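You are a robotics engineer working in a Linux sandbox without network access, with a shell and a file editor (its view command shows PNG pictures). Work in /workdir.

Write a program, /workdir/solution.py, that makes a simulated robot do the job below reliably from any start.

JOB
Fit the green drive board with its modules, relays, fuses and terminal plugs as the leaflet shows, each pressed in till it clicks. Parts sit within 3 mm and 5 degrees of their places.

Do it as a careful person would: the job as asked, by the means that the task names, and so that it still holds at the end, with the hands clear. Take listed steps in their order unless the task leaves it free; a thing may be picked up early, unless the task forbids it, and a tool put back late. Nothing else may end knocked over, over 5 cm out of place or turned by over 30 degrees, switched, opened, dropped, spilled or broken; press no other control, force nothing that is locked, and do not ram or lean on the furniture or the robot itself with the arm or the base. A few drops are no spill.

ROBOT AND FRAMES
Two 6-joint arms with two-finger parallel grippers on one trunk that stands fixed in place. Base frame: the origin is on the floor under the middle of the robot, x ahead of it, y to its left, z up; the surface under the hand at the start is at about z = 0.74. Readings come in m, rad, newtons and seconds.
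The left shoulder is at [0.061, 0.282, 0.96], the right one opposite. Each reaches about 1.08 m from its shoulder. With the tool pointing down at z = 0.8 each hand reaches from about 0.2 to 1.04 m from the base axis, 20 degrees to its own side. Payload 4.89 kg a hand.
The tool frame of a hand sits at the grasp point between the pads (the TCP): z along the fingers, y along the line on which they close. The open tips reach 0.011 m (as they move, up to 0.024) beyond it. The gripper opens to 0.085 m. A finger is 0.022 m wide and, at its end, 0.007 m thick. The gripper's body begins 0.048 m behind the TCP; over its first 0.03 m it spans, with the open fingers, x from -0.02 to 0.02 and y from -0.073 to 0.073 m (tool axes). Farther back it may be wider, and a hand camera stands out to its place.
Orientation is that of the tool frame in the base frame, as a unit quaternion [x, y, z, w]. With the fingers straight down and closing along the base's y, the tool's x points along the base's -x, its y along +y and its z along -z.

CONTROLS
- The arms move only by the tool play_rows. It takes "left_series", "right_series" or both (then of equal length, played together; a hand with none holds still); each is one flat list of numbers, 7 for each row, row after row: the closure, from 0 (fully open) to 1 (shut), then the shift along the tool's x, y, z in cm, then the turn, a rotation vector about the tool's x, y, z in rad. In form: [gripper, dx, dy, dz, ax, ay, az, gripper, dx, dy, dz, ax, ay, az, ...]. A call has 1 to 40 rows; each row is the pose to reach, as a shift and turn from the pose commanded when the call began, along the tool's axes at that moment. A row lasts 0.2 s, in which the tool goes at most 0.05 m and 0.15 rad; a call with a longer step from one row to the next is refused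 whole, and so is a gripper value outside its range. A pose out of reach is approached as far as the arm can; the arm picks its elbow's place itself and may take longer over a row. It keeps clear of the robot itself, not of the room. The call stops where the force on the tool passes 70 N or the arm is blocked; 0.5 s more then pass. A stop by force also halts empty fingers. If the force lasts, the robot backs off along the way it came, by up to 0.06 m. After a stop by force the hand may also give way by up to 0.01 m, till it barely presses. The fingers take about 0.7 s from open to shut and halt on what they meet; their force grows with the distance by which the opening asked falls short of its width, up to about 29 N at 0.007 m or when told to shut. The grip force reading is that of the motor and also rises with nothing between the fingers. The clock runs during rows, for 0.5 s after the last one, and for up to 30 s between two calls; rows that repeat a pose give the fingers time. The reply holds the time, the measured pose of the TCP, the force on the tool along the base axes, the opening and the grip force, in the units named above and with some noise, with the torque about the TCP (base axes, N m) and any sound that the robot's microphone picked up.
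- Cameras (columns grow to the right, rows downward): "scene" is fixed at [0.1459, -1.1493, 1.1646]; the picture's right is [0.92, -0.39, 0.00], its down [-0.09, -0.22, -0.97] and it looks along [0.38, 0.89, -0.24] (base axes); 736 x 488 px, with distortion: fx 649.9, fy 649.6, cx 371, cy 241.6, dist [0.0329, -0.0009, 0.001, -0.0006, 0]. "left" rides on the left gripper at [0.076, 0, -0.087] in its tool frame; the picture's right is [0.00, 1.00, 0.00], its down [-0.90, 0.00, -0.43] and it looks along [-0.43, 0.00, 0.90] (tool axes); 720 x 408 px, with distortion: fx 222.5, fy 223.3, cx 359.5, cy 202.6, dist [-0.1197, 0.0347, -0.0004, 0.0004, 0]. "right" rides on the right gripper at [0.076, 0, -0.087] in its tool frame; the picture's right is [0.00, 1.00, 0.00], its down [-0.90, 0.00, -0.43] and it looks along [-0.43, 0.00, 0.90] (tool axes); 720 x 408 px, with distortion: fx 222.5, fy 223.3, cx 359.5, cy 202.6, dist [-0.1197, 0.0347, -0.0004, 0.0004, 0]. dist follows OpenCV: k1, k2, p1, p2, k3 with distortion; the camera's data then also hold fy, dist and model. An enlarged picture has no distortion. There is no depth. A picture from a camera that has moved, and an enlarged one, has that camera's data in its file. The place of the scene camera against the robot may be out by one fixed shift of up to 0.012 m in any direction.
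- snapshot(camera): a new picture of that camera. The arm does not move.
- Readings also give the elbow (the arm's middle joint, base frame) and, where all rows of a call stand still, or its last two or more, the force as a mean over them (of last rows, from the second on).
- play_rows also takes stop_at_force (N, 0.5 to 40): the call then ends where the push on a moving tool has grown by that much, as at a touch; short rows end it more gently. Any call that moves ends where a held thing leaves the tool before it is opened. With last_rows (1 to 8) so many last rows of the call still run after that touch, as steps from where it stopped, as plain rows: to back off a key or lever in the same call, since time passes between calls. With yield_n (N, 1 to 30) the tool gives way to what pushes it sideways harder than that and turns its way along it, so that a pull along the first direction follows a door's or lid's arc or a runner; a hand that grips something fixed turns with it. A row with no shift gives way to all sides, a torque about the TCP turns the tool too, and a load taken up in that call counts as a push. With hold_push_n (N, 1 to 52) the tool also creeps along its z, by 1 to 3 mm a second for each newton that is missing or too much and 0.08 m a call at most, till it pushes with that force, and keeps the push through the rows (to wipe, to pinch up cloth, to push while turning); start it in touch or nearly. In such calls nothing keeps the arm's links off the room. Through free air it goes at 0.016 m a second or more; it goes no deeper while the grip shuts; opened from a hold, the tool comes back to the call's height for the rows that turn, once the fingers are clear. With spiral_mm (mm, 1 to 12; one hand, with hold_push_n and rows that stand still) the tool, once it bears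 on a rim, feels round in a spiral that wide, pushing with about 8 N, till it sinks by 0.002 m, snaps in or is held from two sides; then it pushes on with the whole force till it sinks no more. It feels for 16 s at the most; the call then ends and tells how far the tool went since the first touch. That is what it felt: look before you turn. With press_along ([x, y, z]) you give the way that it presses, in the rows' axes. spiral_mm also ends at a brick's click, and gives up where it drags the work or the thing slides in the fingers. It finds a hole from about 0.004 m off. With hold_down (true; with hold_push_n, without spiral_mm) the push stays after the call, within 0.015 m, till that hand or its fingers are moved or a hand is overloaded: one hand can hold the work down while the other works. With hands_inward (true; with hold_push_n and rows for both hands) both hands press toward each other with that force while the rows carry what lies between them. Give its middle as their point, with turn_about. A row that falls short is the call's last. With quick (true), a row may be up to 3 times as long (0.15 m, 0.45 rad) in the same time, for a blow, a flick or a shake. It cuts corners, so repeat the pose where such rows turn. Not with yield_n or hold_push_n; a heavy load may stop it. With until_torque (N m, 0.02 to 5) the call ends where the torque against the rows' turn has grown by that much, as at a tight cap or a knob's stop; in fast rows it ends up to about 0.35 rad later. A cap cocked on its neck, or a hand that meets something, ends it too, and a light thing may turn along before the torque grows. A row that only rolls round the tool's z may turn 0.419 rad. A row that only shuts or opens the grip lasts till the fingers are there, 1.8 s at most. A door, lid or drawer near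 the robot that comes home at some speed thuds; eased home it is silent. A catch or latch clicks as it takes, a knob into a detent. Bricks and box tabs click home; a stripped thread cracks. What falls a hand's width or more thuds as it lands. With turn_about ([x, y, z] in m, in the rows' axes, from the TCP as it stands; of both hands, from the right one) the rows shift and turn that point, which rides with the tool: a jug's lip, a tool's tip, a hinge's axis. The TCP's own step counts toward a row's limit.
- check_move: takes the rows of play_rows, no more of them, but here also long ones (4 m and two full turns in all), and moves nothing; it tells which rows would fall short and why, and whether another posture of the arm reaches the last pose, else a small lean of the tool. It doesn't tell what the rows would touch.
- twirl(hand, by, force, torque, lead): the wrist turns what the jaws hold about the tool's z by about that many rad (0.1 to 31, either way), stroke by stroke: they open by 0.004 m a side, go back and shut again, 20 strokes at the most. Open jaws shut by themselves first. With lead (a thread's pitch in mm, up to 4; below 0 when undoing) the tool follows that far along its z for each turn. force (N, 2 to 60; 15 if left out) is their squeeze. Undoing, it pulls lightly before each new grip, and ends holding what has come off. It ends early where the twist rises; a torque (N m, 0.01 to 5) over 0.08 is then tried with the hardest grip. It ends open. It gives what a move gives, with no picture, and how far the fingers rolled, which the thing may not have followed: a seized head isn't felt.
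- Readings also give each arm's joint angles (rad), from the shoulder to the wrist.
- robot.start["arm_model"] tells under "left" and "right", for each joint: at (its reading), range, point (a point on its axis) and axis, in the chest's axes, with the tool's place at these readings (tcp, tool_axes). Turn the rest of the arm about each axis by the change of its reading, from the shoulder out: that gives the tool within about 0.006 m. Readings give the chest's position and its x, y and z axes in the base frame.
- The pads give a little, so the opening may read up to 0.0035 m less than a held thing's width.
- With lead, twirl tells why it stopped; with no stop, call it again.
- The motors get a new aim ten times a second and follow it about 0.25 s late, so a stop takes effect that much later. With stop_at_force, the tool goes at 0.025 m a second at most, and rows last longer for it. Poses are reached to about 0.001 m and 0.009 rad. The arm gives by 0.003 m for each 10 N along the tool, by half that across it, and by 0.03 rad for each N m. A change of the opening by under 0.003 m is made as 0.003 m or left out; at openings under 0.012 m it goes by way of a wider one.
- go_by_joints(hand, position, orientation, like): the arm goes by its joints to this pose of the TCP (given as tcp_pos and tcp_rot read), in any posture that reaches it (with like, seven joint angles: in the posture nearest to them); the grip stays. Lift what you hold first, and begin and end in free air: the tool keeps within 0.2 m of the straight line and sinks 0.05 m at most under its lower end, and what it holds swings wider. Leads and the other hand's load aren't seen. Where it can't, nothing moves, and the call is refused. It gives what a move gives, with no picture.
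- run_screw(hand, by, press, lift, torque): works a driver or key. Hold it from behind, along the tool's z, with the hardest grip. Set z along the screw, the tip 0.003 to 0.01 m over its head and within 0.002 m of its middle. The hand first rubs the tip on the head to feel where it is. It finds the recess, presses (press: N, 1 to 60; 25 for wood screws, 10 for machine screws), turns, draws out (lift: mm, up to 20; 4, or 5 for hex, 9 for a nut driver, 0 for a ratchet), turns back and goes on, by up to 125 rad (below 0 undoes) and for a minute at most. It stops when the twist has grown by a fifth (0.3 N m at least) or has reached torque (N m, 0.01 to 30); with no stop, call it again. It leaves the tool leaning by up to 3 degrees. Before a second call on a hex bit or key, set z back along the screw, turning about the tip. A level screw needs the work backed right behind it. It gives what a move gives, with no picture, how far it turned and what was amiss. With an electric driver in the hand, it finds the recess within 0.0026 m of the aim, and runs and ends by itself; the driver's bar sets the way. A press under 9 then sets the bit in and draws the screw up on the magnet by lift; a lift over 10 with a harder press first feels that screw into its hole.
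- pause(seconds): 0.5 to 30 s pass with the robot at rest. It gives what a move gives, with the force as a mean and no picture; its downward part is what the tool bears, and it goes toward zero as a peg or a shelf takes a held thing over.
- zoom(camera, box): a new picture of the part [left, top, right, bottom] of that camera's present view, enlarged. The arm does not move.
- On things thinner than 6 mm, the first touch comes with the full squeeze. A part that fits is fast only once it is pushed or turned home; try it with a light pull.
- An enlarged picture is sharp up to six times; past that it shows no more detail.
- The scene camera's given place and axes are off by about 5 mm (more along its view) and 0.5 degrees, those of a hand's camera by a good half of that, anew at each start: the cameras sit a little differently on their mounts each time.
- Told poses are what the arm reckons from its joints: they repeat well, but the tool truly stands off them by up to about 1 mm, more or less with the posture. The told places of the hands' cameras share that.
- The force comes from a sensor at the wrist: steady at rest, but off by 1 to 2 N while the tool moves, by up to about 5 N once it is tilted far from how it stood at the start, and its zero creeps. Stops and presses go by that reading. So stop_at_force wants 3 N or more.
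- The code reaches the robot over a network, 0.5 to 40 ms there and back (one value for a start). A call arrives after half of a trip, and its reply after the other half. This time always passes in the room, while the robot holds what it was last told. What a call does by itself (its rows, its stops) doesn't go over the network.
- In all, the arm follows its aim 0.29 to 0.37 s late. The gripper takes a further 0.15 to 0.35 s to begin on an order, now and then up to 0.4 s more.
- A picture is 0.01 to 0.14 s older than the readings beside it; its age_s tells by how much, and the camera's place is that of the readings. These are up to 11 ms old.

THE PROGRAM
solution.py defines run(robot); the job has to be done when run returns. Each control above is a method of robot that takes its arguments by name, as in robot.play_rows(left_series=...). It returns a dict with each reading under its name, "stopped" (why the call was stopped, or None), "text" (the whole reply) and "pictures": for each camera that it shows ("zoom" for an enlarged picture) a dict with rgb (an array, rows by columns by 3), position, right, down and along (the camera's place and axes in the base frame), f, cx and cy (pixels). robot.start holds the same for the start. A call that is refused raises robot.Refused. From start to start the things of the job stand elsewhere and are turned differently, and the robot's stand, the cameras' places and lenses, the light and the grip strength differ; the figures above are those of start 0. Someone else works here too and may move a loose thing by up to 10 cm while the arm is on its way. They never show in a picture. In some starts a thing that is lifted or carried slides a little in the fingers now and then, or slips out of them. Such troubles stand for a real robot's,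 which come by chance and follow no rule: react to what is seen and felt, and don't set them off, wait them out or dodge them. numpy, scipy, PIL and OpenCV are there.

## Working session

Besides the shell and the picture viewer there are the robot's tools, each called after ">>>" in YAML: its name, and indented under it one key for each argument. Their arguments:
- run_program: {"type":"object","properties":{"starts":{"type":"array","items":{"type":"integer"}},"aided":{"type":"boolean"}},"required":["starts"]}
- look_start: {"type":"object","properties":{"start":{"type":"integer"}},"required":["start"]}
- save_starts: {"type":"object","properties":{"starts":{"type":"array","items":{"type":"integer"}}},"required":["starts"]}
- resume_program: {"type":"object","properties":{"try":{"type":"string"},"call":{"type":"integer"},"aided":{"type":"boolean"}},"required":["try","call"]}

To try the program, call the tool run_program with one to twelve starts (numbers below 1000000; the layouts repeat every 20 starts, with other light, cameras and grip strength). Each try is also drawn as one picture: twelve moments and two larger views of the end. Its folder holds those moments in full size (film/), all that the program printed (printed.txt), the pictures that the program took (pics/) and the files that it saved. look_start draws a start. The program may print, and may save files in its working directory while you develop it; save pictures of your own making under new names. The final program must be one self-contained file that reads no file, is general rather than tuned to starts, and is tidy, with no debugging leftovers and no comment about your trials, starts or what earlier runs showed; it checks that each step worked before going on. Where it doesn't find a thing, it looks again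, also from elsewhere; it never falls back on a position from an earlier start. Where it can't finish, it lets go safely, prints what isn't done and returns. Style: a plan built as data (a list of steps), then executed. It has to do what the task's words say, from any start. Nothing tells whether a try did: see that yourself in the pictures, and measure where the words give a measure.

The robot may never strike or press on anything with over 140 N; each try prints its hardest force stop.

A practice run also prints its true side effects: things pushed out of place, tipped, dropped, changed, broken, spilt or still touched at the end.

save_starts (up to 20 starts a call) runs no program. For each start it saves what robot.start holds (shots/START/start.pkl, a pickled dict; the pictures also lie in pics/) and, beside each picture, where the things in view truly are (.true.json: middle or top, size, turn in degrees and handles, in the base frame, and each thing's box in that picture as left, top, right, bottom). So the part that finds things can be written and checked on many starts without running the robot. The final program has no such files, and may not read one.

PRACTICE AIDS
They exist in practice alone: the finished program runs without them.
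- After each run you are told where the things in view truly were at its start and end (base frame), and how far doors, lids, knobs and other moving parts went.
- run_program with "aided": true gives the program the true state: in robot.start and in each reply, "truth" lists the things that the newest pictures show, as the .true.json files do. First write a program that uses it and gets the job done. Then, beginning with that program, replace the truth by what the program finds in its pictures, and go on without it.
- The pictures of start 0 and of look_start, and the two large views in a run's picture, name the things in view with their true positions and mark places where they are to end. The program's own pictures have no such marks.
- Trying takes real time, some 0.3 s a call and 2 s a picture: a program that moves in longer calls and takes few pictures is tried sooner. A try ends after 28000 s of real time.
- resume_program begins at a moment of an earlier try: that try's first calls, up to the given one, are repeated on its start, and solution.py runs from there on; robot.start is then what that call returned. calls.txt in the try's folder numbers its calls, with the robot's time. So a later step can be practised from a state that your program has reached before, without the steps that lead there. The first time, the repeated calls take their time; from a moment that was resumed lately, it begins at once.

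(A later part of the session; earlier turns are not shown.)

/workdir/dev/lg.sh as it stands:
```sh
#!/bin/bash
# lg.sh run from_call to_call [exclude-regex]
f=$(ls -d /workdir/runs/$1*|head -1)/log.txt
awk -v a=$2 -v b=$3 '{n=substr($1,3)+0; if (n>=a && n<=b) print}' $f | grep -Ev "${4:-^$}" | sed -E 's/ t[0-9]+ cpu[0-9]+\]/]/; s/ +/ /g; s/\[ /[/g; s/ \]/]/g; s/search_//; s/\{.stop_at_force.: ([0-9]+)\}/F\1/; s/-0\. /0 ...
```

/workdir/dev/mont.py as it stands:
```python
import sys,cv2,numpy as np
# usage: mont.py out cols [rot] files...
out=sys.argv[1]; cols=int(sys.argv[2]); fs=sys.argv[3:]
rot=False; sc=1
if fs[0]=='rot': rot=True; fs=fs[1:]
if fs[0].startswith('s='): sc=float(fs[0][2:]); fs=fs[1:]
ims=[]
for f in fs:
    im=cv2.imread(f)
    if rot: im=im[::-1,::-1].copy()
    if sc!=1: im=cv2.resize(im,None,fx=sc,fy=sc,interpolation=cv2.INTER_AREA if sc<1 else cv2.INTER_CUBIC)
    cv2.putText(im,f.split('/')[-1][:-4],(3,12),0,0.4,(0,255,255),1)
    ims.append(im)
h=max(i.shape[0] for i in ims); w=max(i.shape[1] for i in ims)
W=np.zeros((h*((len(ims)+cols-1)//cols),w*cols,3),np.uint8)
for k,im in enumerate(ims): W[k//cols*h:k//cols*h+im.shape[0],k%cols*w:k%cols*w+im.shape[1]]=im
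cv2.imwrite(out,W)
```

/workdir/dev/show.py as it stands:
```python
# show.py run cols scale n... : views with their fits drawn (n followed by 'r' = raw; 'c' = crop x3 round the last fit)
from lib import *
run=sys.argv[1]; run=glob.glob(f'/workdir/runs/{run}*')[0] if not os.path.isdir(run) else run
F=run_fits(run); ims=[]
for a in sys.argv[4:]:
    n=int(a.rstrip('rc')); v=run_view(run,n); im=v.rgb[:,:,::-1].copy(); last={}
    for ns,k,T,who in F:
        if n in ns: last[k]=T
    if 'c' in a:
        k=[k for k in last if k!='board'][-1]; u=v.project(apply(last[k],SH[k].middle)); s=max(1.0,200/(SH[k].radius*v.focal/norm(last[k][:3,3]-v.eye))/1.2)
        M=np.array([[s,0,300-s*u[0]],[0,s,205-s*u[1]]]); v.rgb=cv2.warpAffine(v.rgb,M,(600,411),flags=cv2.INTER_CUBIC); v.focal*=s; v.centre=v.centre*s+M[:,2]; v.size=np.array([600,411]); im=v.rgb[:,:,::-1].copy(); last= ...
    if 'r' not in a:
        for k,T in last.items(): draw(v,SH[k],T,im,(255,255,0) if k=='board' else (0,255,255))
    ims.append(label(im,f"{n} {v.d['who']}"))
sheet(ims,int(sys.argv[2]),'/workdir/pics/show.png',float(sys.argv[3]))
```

>>> run_program:
  starts: [3]
  aided: true

```text
start 3: the program ran to its end; ended at 73 s after 54 calls; force stops 0; side effects: none; picture: runs/015_start3/film.png
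truly, at the start (base frame, m): drive board middle [0.574, -0.145, 0.754], turned 12.0 degrees; bridge module middle [0.763, 0.043, 0.753], turned 20.0 degrees; bridge module middle [0.619, -0.464, 0.753], turned -170.0 degrees; controller module middle [0.713, 0.146, 0.749], turned -40.0 degrees; converter module middle [0.607, -0.286, 0.75], turned 43.0 degrees; radio module middle [0.421, 0.086, 0.749], turned -28.0 degrees; grey relay middle [0.619, 0.055, 0.753], turned 83.0 degrees; grey relay middle [0.675, -0.279, 0.753], turned -169.0 degrees; yellow fuse middle [0.37, -0.25, 0.744], turned 164.0 degrees; pink fuse middle [0.756, -0.139, 0.744], turned 62.0 degrees; green terminal plug middle [0.58, -0.009, 0.747], turned -140.0 degrees; green terminal plug middle [0.775, -0.253, 0.747], turned -99.0 degrees; orange terminal plug middle [0.493, 0.026, 0.747], turned -136.0 degrees; black post sleeve middle [0.69, 0.275, 0.759], turned -90.0 degrees; brass thumb nut middle [0.62, 0.275, 0.747], turned -90.0 degrees; black post sleeve middle [0.7, 0.215, 0.759], turned -90.0 degrees
truly, at the end (base frame, m): drive board middle [0.574, -0.145, 0.754], turned 12.0 degrees; bridge module middle [0.763, 0.043, 0.753], turned 20.0 degrees; bridge module middle [0.619, -0.464, 0.753], turned -170.0 degrees; controller module middle [0.713, 0.146, 0.749], turned -40.0 degrees; converter module middle [0.607, -0.286, 0.75], turned 43.0 degrees; radio module middle [0.421, 0.086, 0.749], turned -28.0 degrees; grey relay middle [0.619, 0.055, 0.753], turned 83.0 degrees; grey relay middle [0.675, -0.279, 0.753], turned -169.0 degrees; yellow fuse middle [0.37, -0.25, 0.744], turned 164.0 degrees; pink fuse middle [0.756, -0.139, 0.744], turned 62.0 degrees; green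 terminal plug middle [0.58, -0.009, 0.747], turned -140.0 degrees; green terminal plug middle [0.775, -0.253, 0.747], turned -99.0 degrees; orange terminal plug middle [0.493, 0.026, 0.747], turned -136.0 degrees; black post sleeve middle [0.69, 0.275, 0.759], turned -90.0 degrees; brass thumb nut middle [0.62, 0.275, 0.747], turned -90.0 degrees; black post sleeve middle [0.7, 0.215, 0.759], turned -90.0 degrees
-0.8]
     (0, 20, 0)     cmd [ 0. 20.  0.] err [ 0.2  0.  -0.2] rot [-1.4 -2.4 -0.8]
     (0, -20, 0)    cmd [0. 0. 0.] err [-0.1 -0.2  0.3] rot [ 0.5 -1.9 -0.8]
     (0, 0, 20)     cmd [ 0.  0. 20.] err [ 0.1 -0.1  0.5] rot [-1.4 -2.4 -0.8]
     (0, 0, -20)    cmd [0. 0. 0.] err [-0.2 -0.3  0.2] rot [ 0.5 -1.9 -0.8]
     (0, 0, -3)     cmd [ 0.  0. -3.] err [-0.2 -0.1  0.1] rot [-1.4 -2.4 -0.8]
     (0, 0, -3)     cmd [ 0.  0. -6.] err [-0.4 -0.1 -0.1] rot [-1.4 -2.4 -0.8]
     (0, 0, 0)      cmd [0. 0. 0.] err [0.2 0.  0.5] rot [ 1.3  2.  -2.5]
     (0, 0, 0)      cmd [0. 0. 0.] err [0.2 0.  0.5] rot [ 1.3  2.  -2.5]
     (0.3, 0, 0)    cmd [0.3 0.  0. ] err [-0.1  0.   0.5] rot [ 1.3  2.  -2.5]
     (0.3, 0, 0)    cmd [0.6 0.  0. ] err [0.5 0.6 0.1] rot [ 1.3  2.  -2.5]
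     (0.3, 0, 0)    cmd [0.9 0.  0. ] err [0.2 0.5 0.2] rot [ 1.3  2.  -2.5]
     (0.3, 0, 0)    cmd [1.2 0.  0. ] err [-0.1  0.5  0.2] rot [ 1.3  2.  -2.5]
     (-0.3, 0, 0)   cmd [0.9 0.  0. ] err [0.2 0.5 0.2] rot [ 1.3  2.  -2.5]
     (-0.3, 0, 0)   cmd [0.6 0.  0. ] err [0.5 0.5 0.2] rot [ 1.3  2.  -2.5]
     (-0.3, 0, 0)   cmd [0.3 0.  0. ] err [ 0.1 -0.1  0.3] rot [ 1.3  2.  -2.5]
     (-0.3, 0, 0)   cmd [0. 0. 0.] err [ 0.4 -0.1  0.3] rot [ 1.3  2.  -2.5]
     (0, 0.5, 0)    cmd [0.  0.5 0. ] err [ 0.4 -0.6  0.3] rot [ 1.3  2.  -2.5]
     (0, -0.5, 0)   cmd [0. 0. 0.] err [ 0.4 -0.1  0.3] rot [ 1.3  2.  -2.5]
     (0, 0, 0.5)    cmd [0.  0.  0.5] err [ 0.4 -0.1 -0.2] rot [ 1.3  2.  -2.5]
     (0, 0, -0.5)   cmd [0. 0. 0.] err [ 0.4 -0.1  0.3] rot [ 1.3  2.  -2.5]
     (0, 0, 20)     cmd [ 0.  0. 20.] err [ 0.6 -0.1  0.6] rot [ 1.3  2.  -2.5]
     (0, 0, -20)    cmd [0. 0. 0.] err [0.7 0.  0.5] rot [ 1.3  2.  -2.5]
     (0, 0, -20)    cmd [  0.   0. -20.] err [ 0.4 -0.1  0.2] rot [ 1.3  2.  -2.5]
     (0, 0, 20)     cmd [0. 0. 0.] err [ 0.4 -0.1 -0.2] rot [ 1.3  2.  -2.5]
     (20, 0, 0)     cmd [20.  0.  0.] err [-0.2  0.1  0.3] rot [ 1.3  2.  -2.5]
     (-20, 0, 0)    cmd [0. 0. 0.] err [0.4 0.2 0.4] rot [ 1.3  2.  -2.5]
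     (0, 20, 0)     cmd [ 0. 20.  0.] err [0.5 0.2 0.6] rot [ 1.3  2.  -2.5]
     (0, -20, 0)    cmd [0. 0. 0.] err [0.6 0.1 0.3] rot [ 1.3  2.  -2.5]
     (0, 0, 20)     cmd [ 0.  0. 20.] err [0.7 0.2 1. ] rot [ 1.3  2.  -2.5]
     (0, 0, -20)    cmd [0. 0. 0.] err [-0.2 -0.3  0.3] rot [ 1.3  2.  -2.5]
     (0, 0, -3)     cmd [ 0.  0. -3.] err [ 0.1 -0.3  0.4] rot [ 1.3  2.  -2.5]
     (0, 0, -3)     cmd [ 0.  0. -6.] err [ 0.2 -0.3  0.2] rot [ 1.3  2.  -2.5]
```

```bash
cd /workdir; for s in 0 1 2; do echo == $s; dev/lg.sh 013_start$s 0 2000 | grep -E "RAISED|False|move_from_hand|REFUSED|thud|pop|None" | cut -c1-150 | awk '{k=$3$4$5$6$7$8; if (k!=p) print; p=k}' | head -24; done; grep -h -B1 "fell short" runs/013_start*/log.txt | grep rows | cut -c1-420
```

```text
== 0
[c135 v39] move_from_hand left -> bench p=[635 175 740] up=[0 0 1] yaw=120 | w28.0 gap0.0 tip[1.9 -0.4 11.2] z[-0.87 0 -0.5]
[c166 v46] move_from_hand left -> bench p=[725 115 740] up=[0 0 1] yaw=100 | w24.0 gap0.0 tip[0.3 0.7 3.6] z[0 0.01 -1]
[c225 v60] move_from_hand left -> bench p=[710 115 740] up=[0 0 1] yaw=100 | w24.0 gap0.0 tip[1.2 0.3 2.8] z[-0.03 0.01 -1]
[c228 v62] move_from_hand None
[c228 v62] bring RAISED Trouble there is no room to set the part down as it is held
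[c229 v62] move_from_hand None
[c256 v69] move_from_hand left -> bench p=[725 115 740] up=[0 0 1] yaw=100 | w24.0 gap0.0 tip[0.3 -0.2 3.9] z[0 0.01 -1]
[c317 v83] move_from_hand left -> bench p=[740 115 740] up=[0 0 1] yaw=100 | w24.0 gap0.0 tip[-0.1 1.1 4.4] z[-0.05 0 -1]
[c451 v114] bring RAISED Trouble the part slipped out of the fingers
[c608 v148] pick RAISED Trouble the part slipped out of the fingers
[c817 v208] find RAISED Stuck no such part is to be found
== 1
[c195 v53] move_from_hand left -> bench p=[545 85 740] up=[0 0 1] yaw=180 | w24.0 gap0.0 tip[0.2 0.5 3.8] z[0 0 -1]
[c723 v173] measure_hold RAISED Trouble the part does not sit in the fingers as it should
[c723 v173] bring RAISED Trouble the part does not sit in the fingers as it should
[c724 v173] move_from_hand left -> bench p=[665 -80 740] up=[0 0 1] yaw=180 | w15.0 gap0.0 tip[5.2 0.8 23.8] z[-0.65 0 -0.76]
[c751 v180] move_from_hand right -> board p=[-75 50 18.5] up=[0 0 1] yaw=0 | w17.2 gap0.0 tip[-0.7 -3.2 13.6] z[0 0.05 -1]
[c764 v182] press RAISED Trouble the right arm did not get there (it fell short)
[c886 v218] measure_hold RAISED Trouble the part does not sit in the fingers as it should
[c886 v218] bring RAISED Trouble the part does not sit in the fingers as it should
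[c887 v218] move_from_hand left -> bench p=[665 -80 740] up=[0 0 1] yaw=0 | w15.0 gap0.0 tip[2.4 0.6 25.9] z[0.16 0 -0.99]
[c951 v234] move_from_hand left -> bench p=[810.7 -76.7 747.5] up=[0 -1 0] yaw=-20 | w17.2 gap0.0 tip[0 -1.6 11.7] z[0 0.96 -0.27]
[c954 v236] move_from_hand left -> bench p=[815 -65 740] up=[0 0 1] yaw=-40 | w17.2 gap0.0 tip[0.1 -4.1 9.5] z[-0.01 0.74 -0.68]
[c986 v246] measure_hold RAISED Trouble the part does not sit in the fingers as it should
[c986 v246] bring RAISED Trouble the part does not sit in the fingers as it should
[c987 v246] move_from_hand left -> bench p=[815 -65 740] up=[0 0 1] yaw=-20 | w15.0 gap0.0 tip[-5.9 -0.5 23.1] z[0.67 0 -0.74]
[c1051 v263] measure_hold RAISED Trouble the part does not sit in the fingers as it should
[c1051 v263] bring RAISED Trouble the part does not sit in the fingers as it should
[c1052 v263] move_from_hand right -> bench p=[665 -80 740] up=[0 0 1] yaw=0 | w15.0 gap0.0 tip[0.4 -2.8 17.7] z[-0.09 0 -1]
[c1078 v270] move_from_hand right -> board p=[-75 50 18.5] up=[0 0 1] yaw=0 | w15.0 gap0.0 tip[7.5 0.1 23.3] z[-0.32 0 -0.95]
[c1097 v275] check_seat green plug (MOTOR L) False =========
[c1108 v279] first_move None
== 2
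[c86 v27] pick RAISED Trouble the part is not where it was
[c224 v56] bring RAISED Trouble the part slipped out of the fingers
[c248 v63] bring RAISED Trouble the right arm has no free way
[c249 v63] move_from_hand right -> bench p=[635 235 740] up=[0 0 1] yaw=-160 | w26.0 gap0.0 tip[-1.9 3 22.3] z[-0.02 -0.01 -1]
[c283 v70] press False goal [629.002 123.032 795.863]
[c295 v72] press False goal [629.167 123.284 796.058]
[c305 v74] press False goal [629.219 121.733 796.264]
[c330 v81] first_move None
[c387 v96] lower RAISED Trouble the part slipped out of the fingers
[c427 v106] find RAISED Trouble no camera can be brought there
[c614 v151] check_seat pink fuse (4 A) False =========
[c631 v157] find RAISED Trouble no camera can be brought there
[c1017 v285] press RAISED Trouble the left arm did not get there (it fell short)
[c1028 v289] find RAISED Trouble no camera can be brought there
[c762 v182 t1493 cpu149]    rows right 21 {'stop_at_force': 40} [808.2  28.3 788.5] [-8.6, -5.0, 35.1] 0.0187  
[c1015 v285 t2158 cpu272]    rows left 20 {'stop_at_force': 40} [579.8 -40.9 782. ] [-5.8, 1.2, 28.4] 0.0084  
[c988 v245 t1970 cpu190]    rows right 7 {} [592.4 -87.  810.4] [-0.5, -0.4, -1.9] 0.0408  stops so far: 1, the hardest at 70 N
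```

```bash
cd /workdir; dev/lg.sh 013_start0 118 340 "track near.*board|sightings|inspect|F5|find |set_down|F3" | cut -c1-150 | head -40; dev/lg.sh 013_start0 440 452 "track|sight|inspect" | cut -c1-250; dev/lg.sh 013_start0 600 609 "track|sight|inspect" | cut -c1-250;  python3 dev/show.py 013_start0 3 0.66 38 39r 45 46r 59 61
```

```text
[c121 v36] first_move left -> bench p=[740 145 740] up=[0 0 1] yaw=100 | w28.0 gap12.0 tip[1.4 0 11.2] z[-0.87 0 -0.5]
[c125 v37] glance near [37] radio s693 c0.06 e0.83 p=[737.9 159.3 754.6] up=[0.96 0 -0.28] yaw=68
[c129 v37] rows left 17 F5 [748.8 185.6 769.7] [1.1, 0.8, -0.7] 0.04 
[c134 v38] measure_hold graded [38] s1047 c0.72 e0.90 p=[739.7 145.2 808.1] up=[0 0 1] yaw=100
[c134 v38] measure_hold moved [-0.19 0.41 0.06] rot [0.1 -0.2 -0.1]
[c135 v39] move_from_hand left -> bench p=[635 175 740] up=[0 0 1] yaw=120 | w28.0 gap0.0 tip[1.9 -0.4 11.2] z[-0.87 0 -0.5]
[c137 v40] measure_hold graded [40] s1058 c0.73 e0.88 p=[634.9 175.1 808.9] up=[0 0 1] yaw=120
[c137 v40] measure_hold moved [0.1 -0.19 0.08] rot [0.1 0 -0.1]
[c142 v41] rows left 14 F5 [624.2 194.7 768.7] [-0.9, 0.2, -0.5] 0.0279 
[c146 v41] rows left 10 F3 [623.9 194.4 763.2] [-0.6, 0.4, 0.0] 0.0279 STOP 
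[c153 v43] first_move left -> board p=[44 -46 18.5] up=[0 0 1] yaw=0 | w24.0 gap12.0 tip[0 0.4 4.1] z[0 0 -1]
[c157 v44] glance near [44] radio s1244 c0.76 e0.87 p=[635.3 173.7 741] up=[0 0 1] yaw=120
[c161 v44] rows left 17 F5 [634.7 173.5 768.8] [0.7, -0.2, 0.9] 0.036 
[c165 v45] measure_hold graded [45] s895 c0.66 e0.73 p=[728.5 -29 807.4] up=[-0.01 -0.01 1] yaw=89
[c165 v45] measure_hold moved [0.08 0.27 0.05] rot [-0.1 0.6 0]
[c166 v46] track near [46] board s19964 c0.66 e0.88 p=[682.1 -71.7 740.3] up=[0 -0.01 1] yaw=88
[c166 v46] move_from_hand left -> bench p=[725 115 740] up=[0 0 1] yaw=100 | w24.0 gap0.0 tip[0.3 0.7 3.6] z[0 0.01 -1]
[c168 v47] measure_hold graded [47] s964 c0.58 e0.83 p=[726.2 115 808.6] up=[0 -0.01 1] yaw=100
[c168 v47] measure_hold moved [-0.16 -0.11 0.08] rot [-0.1 0.5 0.1]
[c173 v48] rows left 14 F5 [724.5 115.6 774.1] [0.7, -0.3, 0.2] 0.0239 
[c177 v48] rows left 10 F3 [724.8 114.6 768.8] [0.7, 0.4, 0.6] 0.0239 STOP 
[c184 v50] first_move left -> board p=[44 -46 18.5] up=[0 0 1] yaw=0 | w24.0 gap12.0 tip[0 0.4 4.1] z[0 0 -1]
[c188 v51] glance near [51] radio s1213 c0.78 e0.84 p=[725.1 114.2 740.6] up=[0 0 1] yaw=100
[c190 v51] rows left 17 F5 [724.6 113.7 768.5] [0.8, -0.7, 0.4] 0.0363 
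[c194 v52] measure_hold graded [52] s880 c0.64 e0.73 p=[728.6 -29.1 808.4] up=[0 -0.01 1] yaw=89
[c194 v52] measure_hold moved [-0.31 0.46 -0.06] rot [0 0.4 -0]
[c195 v53] track near [53] board s19339 c0.64 e0.85 p=[682.2 -71.6 740.5] up=[0 -0.01 1] yaw=88
[c195 v53] move_from_hand left -> bench p=[725 115 740] up=[0 0 1] yaw=100 | w24.0 gap0.0 tip[0.5 0.3 3.6] z[0 0.01 -1]
[c197 v54] measure_hold graded [54] s974 c0.60 e0.83 p=[725.6 115 806.8] up=[-0.01 -0.01 1] yaw=100
[c197 v54] measure_hold moved [0.07 -0.4 -0.04] rot [0 0.5 0]
[c202 v55] rows left 14 F5 [724.2 115.1 773.6] [0.6, -0.4, 0.4] 0.0239 
[c206 v55] rows left 10 F3 [725.1 115.1 767.7] [1.0, -0.2, 0.5] 0.0239 STOP 
[c213 v57] first_move left -> board p=[44 -46 18.5] up=[0 0 1] yaw=0 | w24.0 gap12.0 tip[0 0.4 4.1] z[0 0 -1]
[c216 v58] glance near [58] radio s1092 c0.68 e0.83 p=[726.6 115.9 740.4] up=[0 0 1] yaw=100
[c220 v58] rows left 17 F5 [725.8 115.8 769] [0.1, -0.2, 0.4] 0.036 
[c224 v59] measure_hold graded [59] s433 c0.49 e0.46 p=[729.2 -28.9 808.6] up=[0 0 1] yaw=88
[c224 v59] measure_hold search [59] radio s538 c0.54 e0.53 p=[728.8 -30 810.1] up=[0.04 -0.01 1] yaw=87
[c224 v59] measure_hold moved [0.6 -1.58 -1.43] rot [-2 -0.4 1.5]
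[c225 v60] track near [60] board s20874 c0.71 e0.86 p=[681.9 -71 740.8] up=[0 0.01 1] yaw=89
[c225 v60] move_from_hand left -> bench p=[710 115 740] up=[0 0 1] yaw=100 | w24.0 gap0.0 tip[1.2 0.3 2.8] z[-0.03 0.01 -1]
[c441 v113] find relay p=[527.6 91 753.9] up=[1 0 -0] yaw=-99
[c441 v113] first_move left -> bench p=[500 55 740] up=[0 0 1] yaw=60 | w26.0 gap12.0 tip[-1.2 0 20] z[-0.71 0 -0.71]
[c444 v114] glance near [114] relay s1283 c0.86 e0.73 p=[526.9 90.6 754] up=[1 0 -0] yaw=-83
[c448 v114] rows left 17 F5 [528.4 53 769.2] [0.3, -0.9, 2.0] 0.0375 
[c451 v114] rows left 24 {} [521.7 58.5 848.7] [1.1, 0.0, 0.4] 0.0 STOP stopped in row 9 (left hand): the held thing left the tool; the commanded pose is now the measured one
[c451 v114] bring RAISED Trouble the part slipped out of the fingers
[c600 v147] find pink fuse p=[828.6 -114 744.3] up=[0 1 0.03] yaw=155
[c600 v147] first_move right -> bench p=[815 -125.3 743.6] up=[0 1 0.03] yaw=180 | w28.0 gap7.0 tip[0 -0.1 14.7] z[0 -1 -0.09]
[c603 v148] glance near [148] pink fuse s903 c0.55 e0.80 p=[828.5 -114.7 744.3] up=[0 1 0.03] yaw=155
[c607 v148] rows right 17 F5 [834.8 -99.8 768.8] [0.4, -0.1, 0.2] 0.0357 
[c608 v148] rows right 1 {} [835.7 -100.2 772.4] [0.1, -0.7, 1.3] 0.0 STOP stopped in row 1 (right hand): the held thing left the tool; the commanded pose is now the measured one
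[c608 v148] pick RAISED Trouble the part slipped out of the fingers
```

View /workdir/pics/show.png

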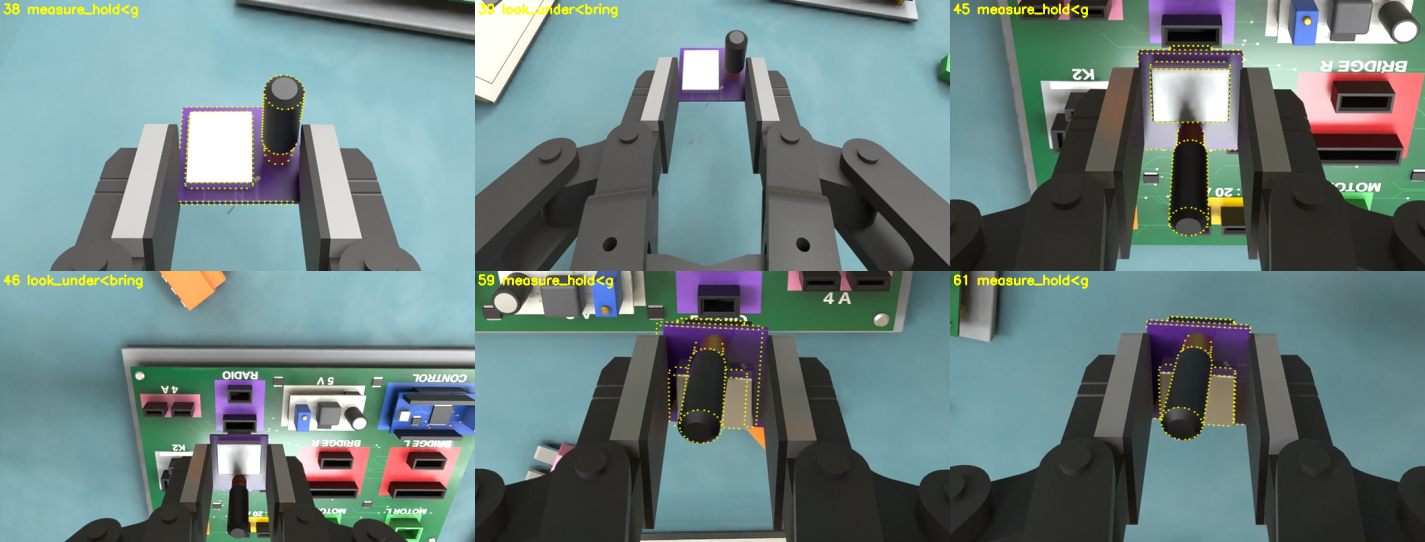

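```bash
cd /workdir; dev/lg.sh 013_start1 700 765 "track near.*board|sightings|F5|find |set_down|F3" | cut -c1-160 | head -24; echo; dev/lg.sh 013_start2 80 87 "track"| cut -c1-150; dev/lg.sh 013_start2 224 330 "track near.*board|sightings|F5|inspect|graded" | cut -c1-150;  python3 dev/show.py 013_start1 3 0.66 170c 171c 172 173 179 181; mv pics/show.png pics/a.png; python3 dev/show.py 013_start2 3 0.66 27 59 62 63 69 71; python3 dev/mont.py pics/show.png 1 s=1 pics/a.png pics/show.png
```

```text
[c702 v167] rows left 9 F3 [770.6 240.3 768.2] [0.0, 2.6, 2.0] 0.0172 STOP 
[c707 v168] inspect near [168] green plug s297 c0.51 e0.72 p=[770.1 264.6 739.8] up=[0 0 1] yaw=180
[c709 v169] inspect near [168, 169] green plug s845 c0.50 e0.57 p=[770.4 264.9 741.3] up=[0 0 1] yaw=180
[c709 v169] inspect bench [168, 169] green plug s855 c0.50 e0.58 p=[770.4 264.9 741.4] up=[0 0 1] yaw=-0
[c709 v169] inspect anyhow [168, 169] green plug s832 c0.58 e0.47 p=[771.1 266.7 768.9] up=[-0.07 0.11 -0.99] yaw=0
[c709 v169] first_move left -> board p=[-75 50 18.5] up=[0 0 1] yaw=0 | w15.0 gap12.0 tip[0 0 10.7] z[0 0 -1]
[c712 v170] glance near [170] green plug s547 c0.72 e0.83 p=[770.4 264.9 741.3] up=[0 0 1] yaw=180
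[c716 v170] rows left 15 F5 [770.6 265.9 776.5] [-0.5, 0.5, 0.4] 0.0277 
[c720 v171] measure_hold graded [171] s164 c0.45 e0.27 p=[809.8 23.5 806.9] up=[0 -0.01 1] yaw=-179
[c720 v171] measure_hold search [171] green plug s381 c0.85 e0.51 p=[798.3 24.4 796.1] up=[0.65 -0.01 0.76] yaw=-179
[c720 v171] measure_hold moved [1.49 0.85 14.41] rot [-0.3 40.7 0.1]
[c721 v172] track near [172] board s14627 c0.64 e0.84 p=[733.2 73.2 741.7] up=[0.01 0 1] yaw=-179
[c723 v173] measure_hold graded [173] s30 c0.29 e0.07 p=[809.1 24.8 807.7] up=[0.01 0 1] yaw=-179
[c723 v173] measure_hold search [173] green plug s75 c0.29 e0.16 p=[803.6 24.3 812.7] up=[0.51 0 0.86] yaw=-179
[c723 v173] measure_hold RAISED Trouble the part does not sit in the fingers as it should
[c723 v173] bring RAISED Trouble the part does not sit in the fingers as it should
[c724 v173] move_from_hand left -> bench p=[665 -80 740] up=[0 0 1] yaw=180 | w15.0 gap0.0 tip[5.2 0.8 23.8] z[-0.65 0 -0.76]
[c726 v173] rows left 35 F3 [643.5 -80.9 772.1] [-0.6, -0.7, 1.5] 0.0148 STOP 
[c731 v174] track near [174] board s30753 c0.65 e0.74 p=[733.7 73.4 740.2] up=[0 0 1] yaw=-179
[c733 v175] track near [175] board s31492 c0.68 e0.78 p=[733.2 72.9 740.7] up=[0 0 1] yaw=-179
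[c736 v176] inspect near [176] green plug s-92 c-0.09 e0.04 p=[659.8 -81.6 740] up=[0 0.01 1] yaw=-179
[c738 v177] inspect near [176, 177] green plug s1025 c0.51 e0.44 p=[698.6 -310.8 748.6] up=[0 -1 -0] yaw=-10
[c738 v177] inspect bench [176, 177] green plug s1061 c0.50 e0.33 p=[697.5 -310.7 748.4] up=[0 -1 -0] yaw=-14
[c738 v177] inspect anyhow [176, 177] green plug s1069 c0.51 e0.52 p=[699 -310.4 748.9] up=[-0.04 1 0.01] yaw=171

[c80 v25] inspect near [25] converter s364 c0.50 e0.23 p=[712.4 -168.1 760.4] up=[-0.07 0 -1] yaw=-89
[c80 v25] sightings bench [25] converter s468 c0.42 e0.37 p=[704.5 -134.9 740.1] up=[0 0 1] yaw=90
[c80 v25] sightings bench [25] converter s1402 c0.77 e0.74 p=[760.9 -51 740.2] up=[0 0 1] yaw=50
[c80 v25] sightings bench [25] converter s387 c0.32 e0.36 p=[683 -59.6 760.2] up=[-0.07 0 -1] yaw=178
[c82 v26] inspect near [25, 26] converter s2763 c0.75 e0.67 p=[759.9 -52 742.1] up=[0 0 1] yaw=50
[c82 v26] inspect bench [25, 26] converter s2769 c0.76 e0.66 p=[760 -52 742] up=[0 0 1] yaw=51
[c82 v26] find converter p=[759.9 -52 742.1] up=[0 0 1] yaw=50
[c82 v26] first_move right -> board p=[-5 -46 18.5] up=[0 0 1] yaw=0 | w22.0 gap12.0 tip[1.2 0 3.7] z[0 0 -1]
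[c86 v27] glance near [27] converter s-1365 c-1.00 e0.00 p=[762.4 -50.8 742.1] up=[0 0 1] yaw=62
[c86 v27] pick RAISED Trouble the part is not where it was
[c224 v56] rows right 24 {} [392.8 -59.7 841.9] [-1.2, -0.8, 0.2] 0.0 STOP stopped in row 9 (right hand): the held thing left the tool; the commanded 
[c224 v56] bring RAISED Trouble the part slipped out of the fingers
[c232 v58] find bridge p=[377.3 -74.3 740.6] up=[0 0 1] yaw=46
[c232 v58] first_move right -> board p=[-75 2 18.5] up=[0 0 1] yaw=0 | w26.0 gap12.0 tip[0 2.8 9.9] z[0 0 -1]
[c235 v59] glance near [59] bridge s1497 c0.58 e0.83 p=[377.9 -74.5 740.6] up=[0 0 1] yaw=47
[c239 v59] rows right 16 F5 [375.5 -72.5 774.1] [-1.1, -0.6, 0.4] 0.0384 
[c244 v60] measure_hold search [60] bridge s788 c0.51 e0.63 p=[628.4 117.3 801.4] up=[0.01 0.51 0.86] yaw=-90
[c244 v60] measure_hold moved [-5.62 2.59 8.35] rot [-0.1 31.1 -0]
[c245 v61] track near [61] board s17654 c0.63 e0.90 p=[623.7 44.6 740.3] up=[0 0 1] yaw=-90
[c247 v62] measure_hold search [62] bridge s678 c0.35 e0.59 p=[620.9 119.9 803.5] up=[0.03 -0.52 0.86] yaw=-90
[c247 v62] measure_hold moved [5.71 -0.59 4.41] rot [-0.9 -30.8 1.3]
[c248 v63] track near [63] board s19995 c0.62 e0.84 p=[624.5 44.3 741] up=[0 0 1] yaw=-90
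[c248 v63] bring RAISED Trouble the right arm has no free way
[c249 v63] move_from_hand right -> bench p=[635 235 740] up=[0 0 1] yaw=-160 | w26.0 gap0.0 tip[-1.9 3 22.3] z[-0.02 -0.01 -1]
[c250 v63] rows right 35 F3 [647.8 122 800.5] [-0.9, 0.0, 1.8] 0.026 STOP 
[c257 v64] track near [64] board s33671 c0.71 e0.84 p=[625.2 45.4 740.1] up=[0 0 1] yaw=-90
[c259 v65] track near [65] board s32951 c0.69 e0.84 p=[624.9 45.2 740.1] up=[0 0 1] yaw=-90
[c259 v65] find_on_board anyhow [64, 65] bridge s1468 c0.36 e0.38 p=[626.6 125.1 766.6] up=[-0.35 -0.04 0.94] yaw=-90
[c263 v67] find_on_board near [66, 67, 64, 65] bridge s4443 c0.39 e0.47 p=[627 124.6 765.9] up=[-0.27 -0.03 0.96] yaw=-90
[c263 v67] find bridge p=[627 124.6 765.9] up=[-0.27 -0.03 0.96] yaw=-90
[c263 v67] first_move left -> board p=[-75 2 18.5] up=[0 0 1] yaw=0 | w22.0 gap12.0 tip[3 2 14.5] z[0.26 0 -0.97]
[c266 v68] glance near [68] bridge s1349 c0.51 e0.76 p=[627.5 125.7 766] up=[-0.27 -0.03 0.96] yaw=-90
[c270 v68] rows left 9 F5 [631.3 118.4 802.5] [0.1, 0.9, 1.0] 0.0339 
[c274 v69] measure_hold moved [-0.07 0.19 -0.03] rot [0.1 -0.5 -0.3]
[c275 v70] track near [70] board s19308 c0.63 e0.84 p=[625.2 45.2 740.1] up=[0 0 1] yaw=-90
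[c279 v70] rows left 9 F5 [628.2 122.7 808.4] [-1.3, 0.1, 0.0] 0.0221 
[c283 v70] rows left 24 F28 [629.5 123.6 802.5] [-0.7, -0.6, 2.4] 0.0221 STOP 
[c283 v70] press False goal [629.002 123.032 795.863]
[c286 v71] measure_hold moved [-0.44 -0.27 0.13] rot [0.1 -0.6 -0.1]
[c287 v72] track near [72] board s19362 c0.65 e0.84 p=[625.1 45.3 740.2] up=[0 0 1] yaw=-90
[c291 v72] rows left 9 F5 [629.3 123.5 808.8] [-0.7, -0.2, 0.7] 0.0221 
[c295 v72] rows left 24 F28 [629.3 123.4 802.9] [-0.7, -0.3, 0.5] 0.0221 STOP 
[c295 v72] press False goal [629.167 123.284 796.058]
[c298 v73] measure_hold moved [-0.07 -0.05 0.2] rot [0.1 -0.4 -0.1]
[c299 v74] track near [74] board s19354 c0.65 e0.84 p=[625.2 45.3 740.2] up=[0 0 1] yaw=-90
[c301 v74] rows left 9 F5 [628.8 121.6 809.4] [-0.6, 0.3, 0.4] 0.0221 
[c305 v74] rows left 23 F28 [629.8 122.7 803.1] [-3.6, 0.2, 1.2] 0.0221 STOP 
[c305 v74] press False goal [629.219 121.733 796.264]
[c308 v75] measure_hold moved [-0.21 0.11 0.19] rot [0.1 0 -0.1]
[c309 v76] track near [76] board s19242 c0.65 e0.84 p=[625.3 45.2 740.2] up=[0 0 1] yaw=-90
[c313 v76] rows left 9 F5 [628.9 124.8 809.4] [-0.6, -0.3, 0.9] 0.0221 
[c317 v76] rows left 23 F28 [629.2 124.1 795.6] [-1.5, -4.0, 0.0] 0.0221 STOP heard: snap
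[c319 v76] press True goal [629.203 124.884 796.358]
[c320 v77] glance near [77] bridge s1470 c0.41 e0.90 p=[627.1 120.2 759.1] up=[0 0 1] yaw=-90
[c320 v77] check_seat bridge module L True =========
[c323 v78] track near [78] board s34414 c0.72 e0.83 p=[625.1 45.4 740.1] up=[0 0 1] yaw=-90
[c325 v79] track near [79] board s34301 c0.71 e0.85 p=[625 45.2 740.1] up=[0 0 1] yaw=-90
[c330 v81] find bridge p=[626.5 126 767.1] up=[0 0 -1] yaw=0
[c330 v81] first_move None
[c330 v81] first_move None
[c330 v81] first_move None
```

View /workdir/pics/show.png

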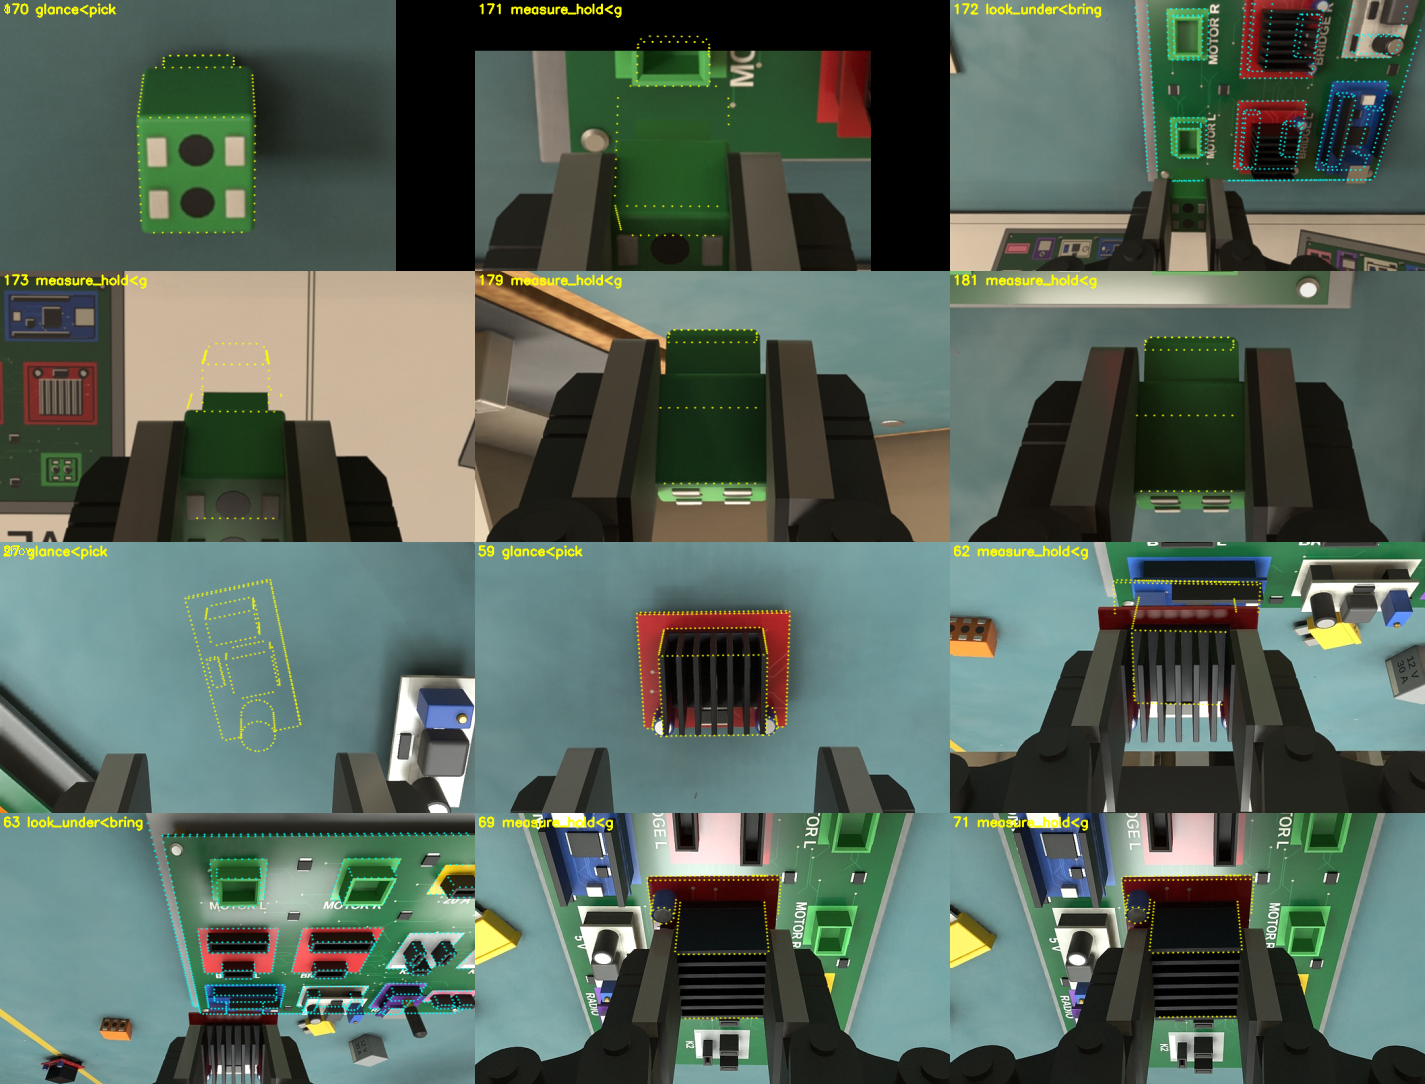

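```bash
cd /workdir && wc -l src/* dev/* && cat src/p1_geometry.py src/p2_models.py
```

```text
     244 src/p1_geometry.py
      95 src/p2_models.py
      97 src/p3_robot_model.py
     355 src/p4_vision.py
     107 src/p5_map.py
      64 src/p6_grasps.py
     131 src/p7_arm.py
     144 src/p8_planning.py
     474 src/p9_job.py
       0 dev/__pycache__
      50 dev/base.py
       0 dev/board.pkl
       4 dev/build.py
      46 dev/bundle.py
      32 dev/cal_board.py
   80555 dev/colours.pkl
      13 dev/colplot.py
      27 dev/colstat.py
      21 dev/colstat2.py
      83 dev/debug.py
       3 dev/deltas.pkl
       2 dev/deltas_old.pkl
      62 dev/ex.py
      19 dev/fing.py
      29 dev/fit_board.py
      63 dev/fit_parts.py
      28 dev/kin.py
       4 dev/lg.sh
      55 dev/lib.py
      89 dev/models.py
      17 dev/mont.py
      14 dev/perview.py
       7 dev/pv2.py
      20 dev/rect.py
      11 dev/rough.py
      15 dev/show.py
      30 dev/sift_cal.py
      14 dev/t_grasp.py
      18 dev/t_map.py
      16 dev/t_parts.py
      17 dev/t_sock.py
      24 dev/t_survey.py
      24 dev/t_tall.py
      12 dev/t_z.py
      90 dev/vis.py
      13 dev/x_small.py
      26 dev/x_touch.py
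   83264 totalwc: dev/__pycache__: Is a directory
```

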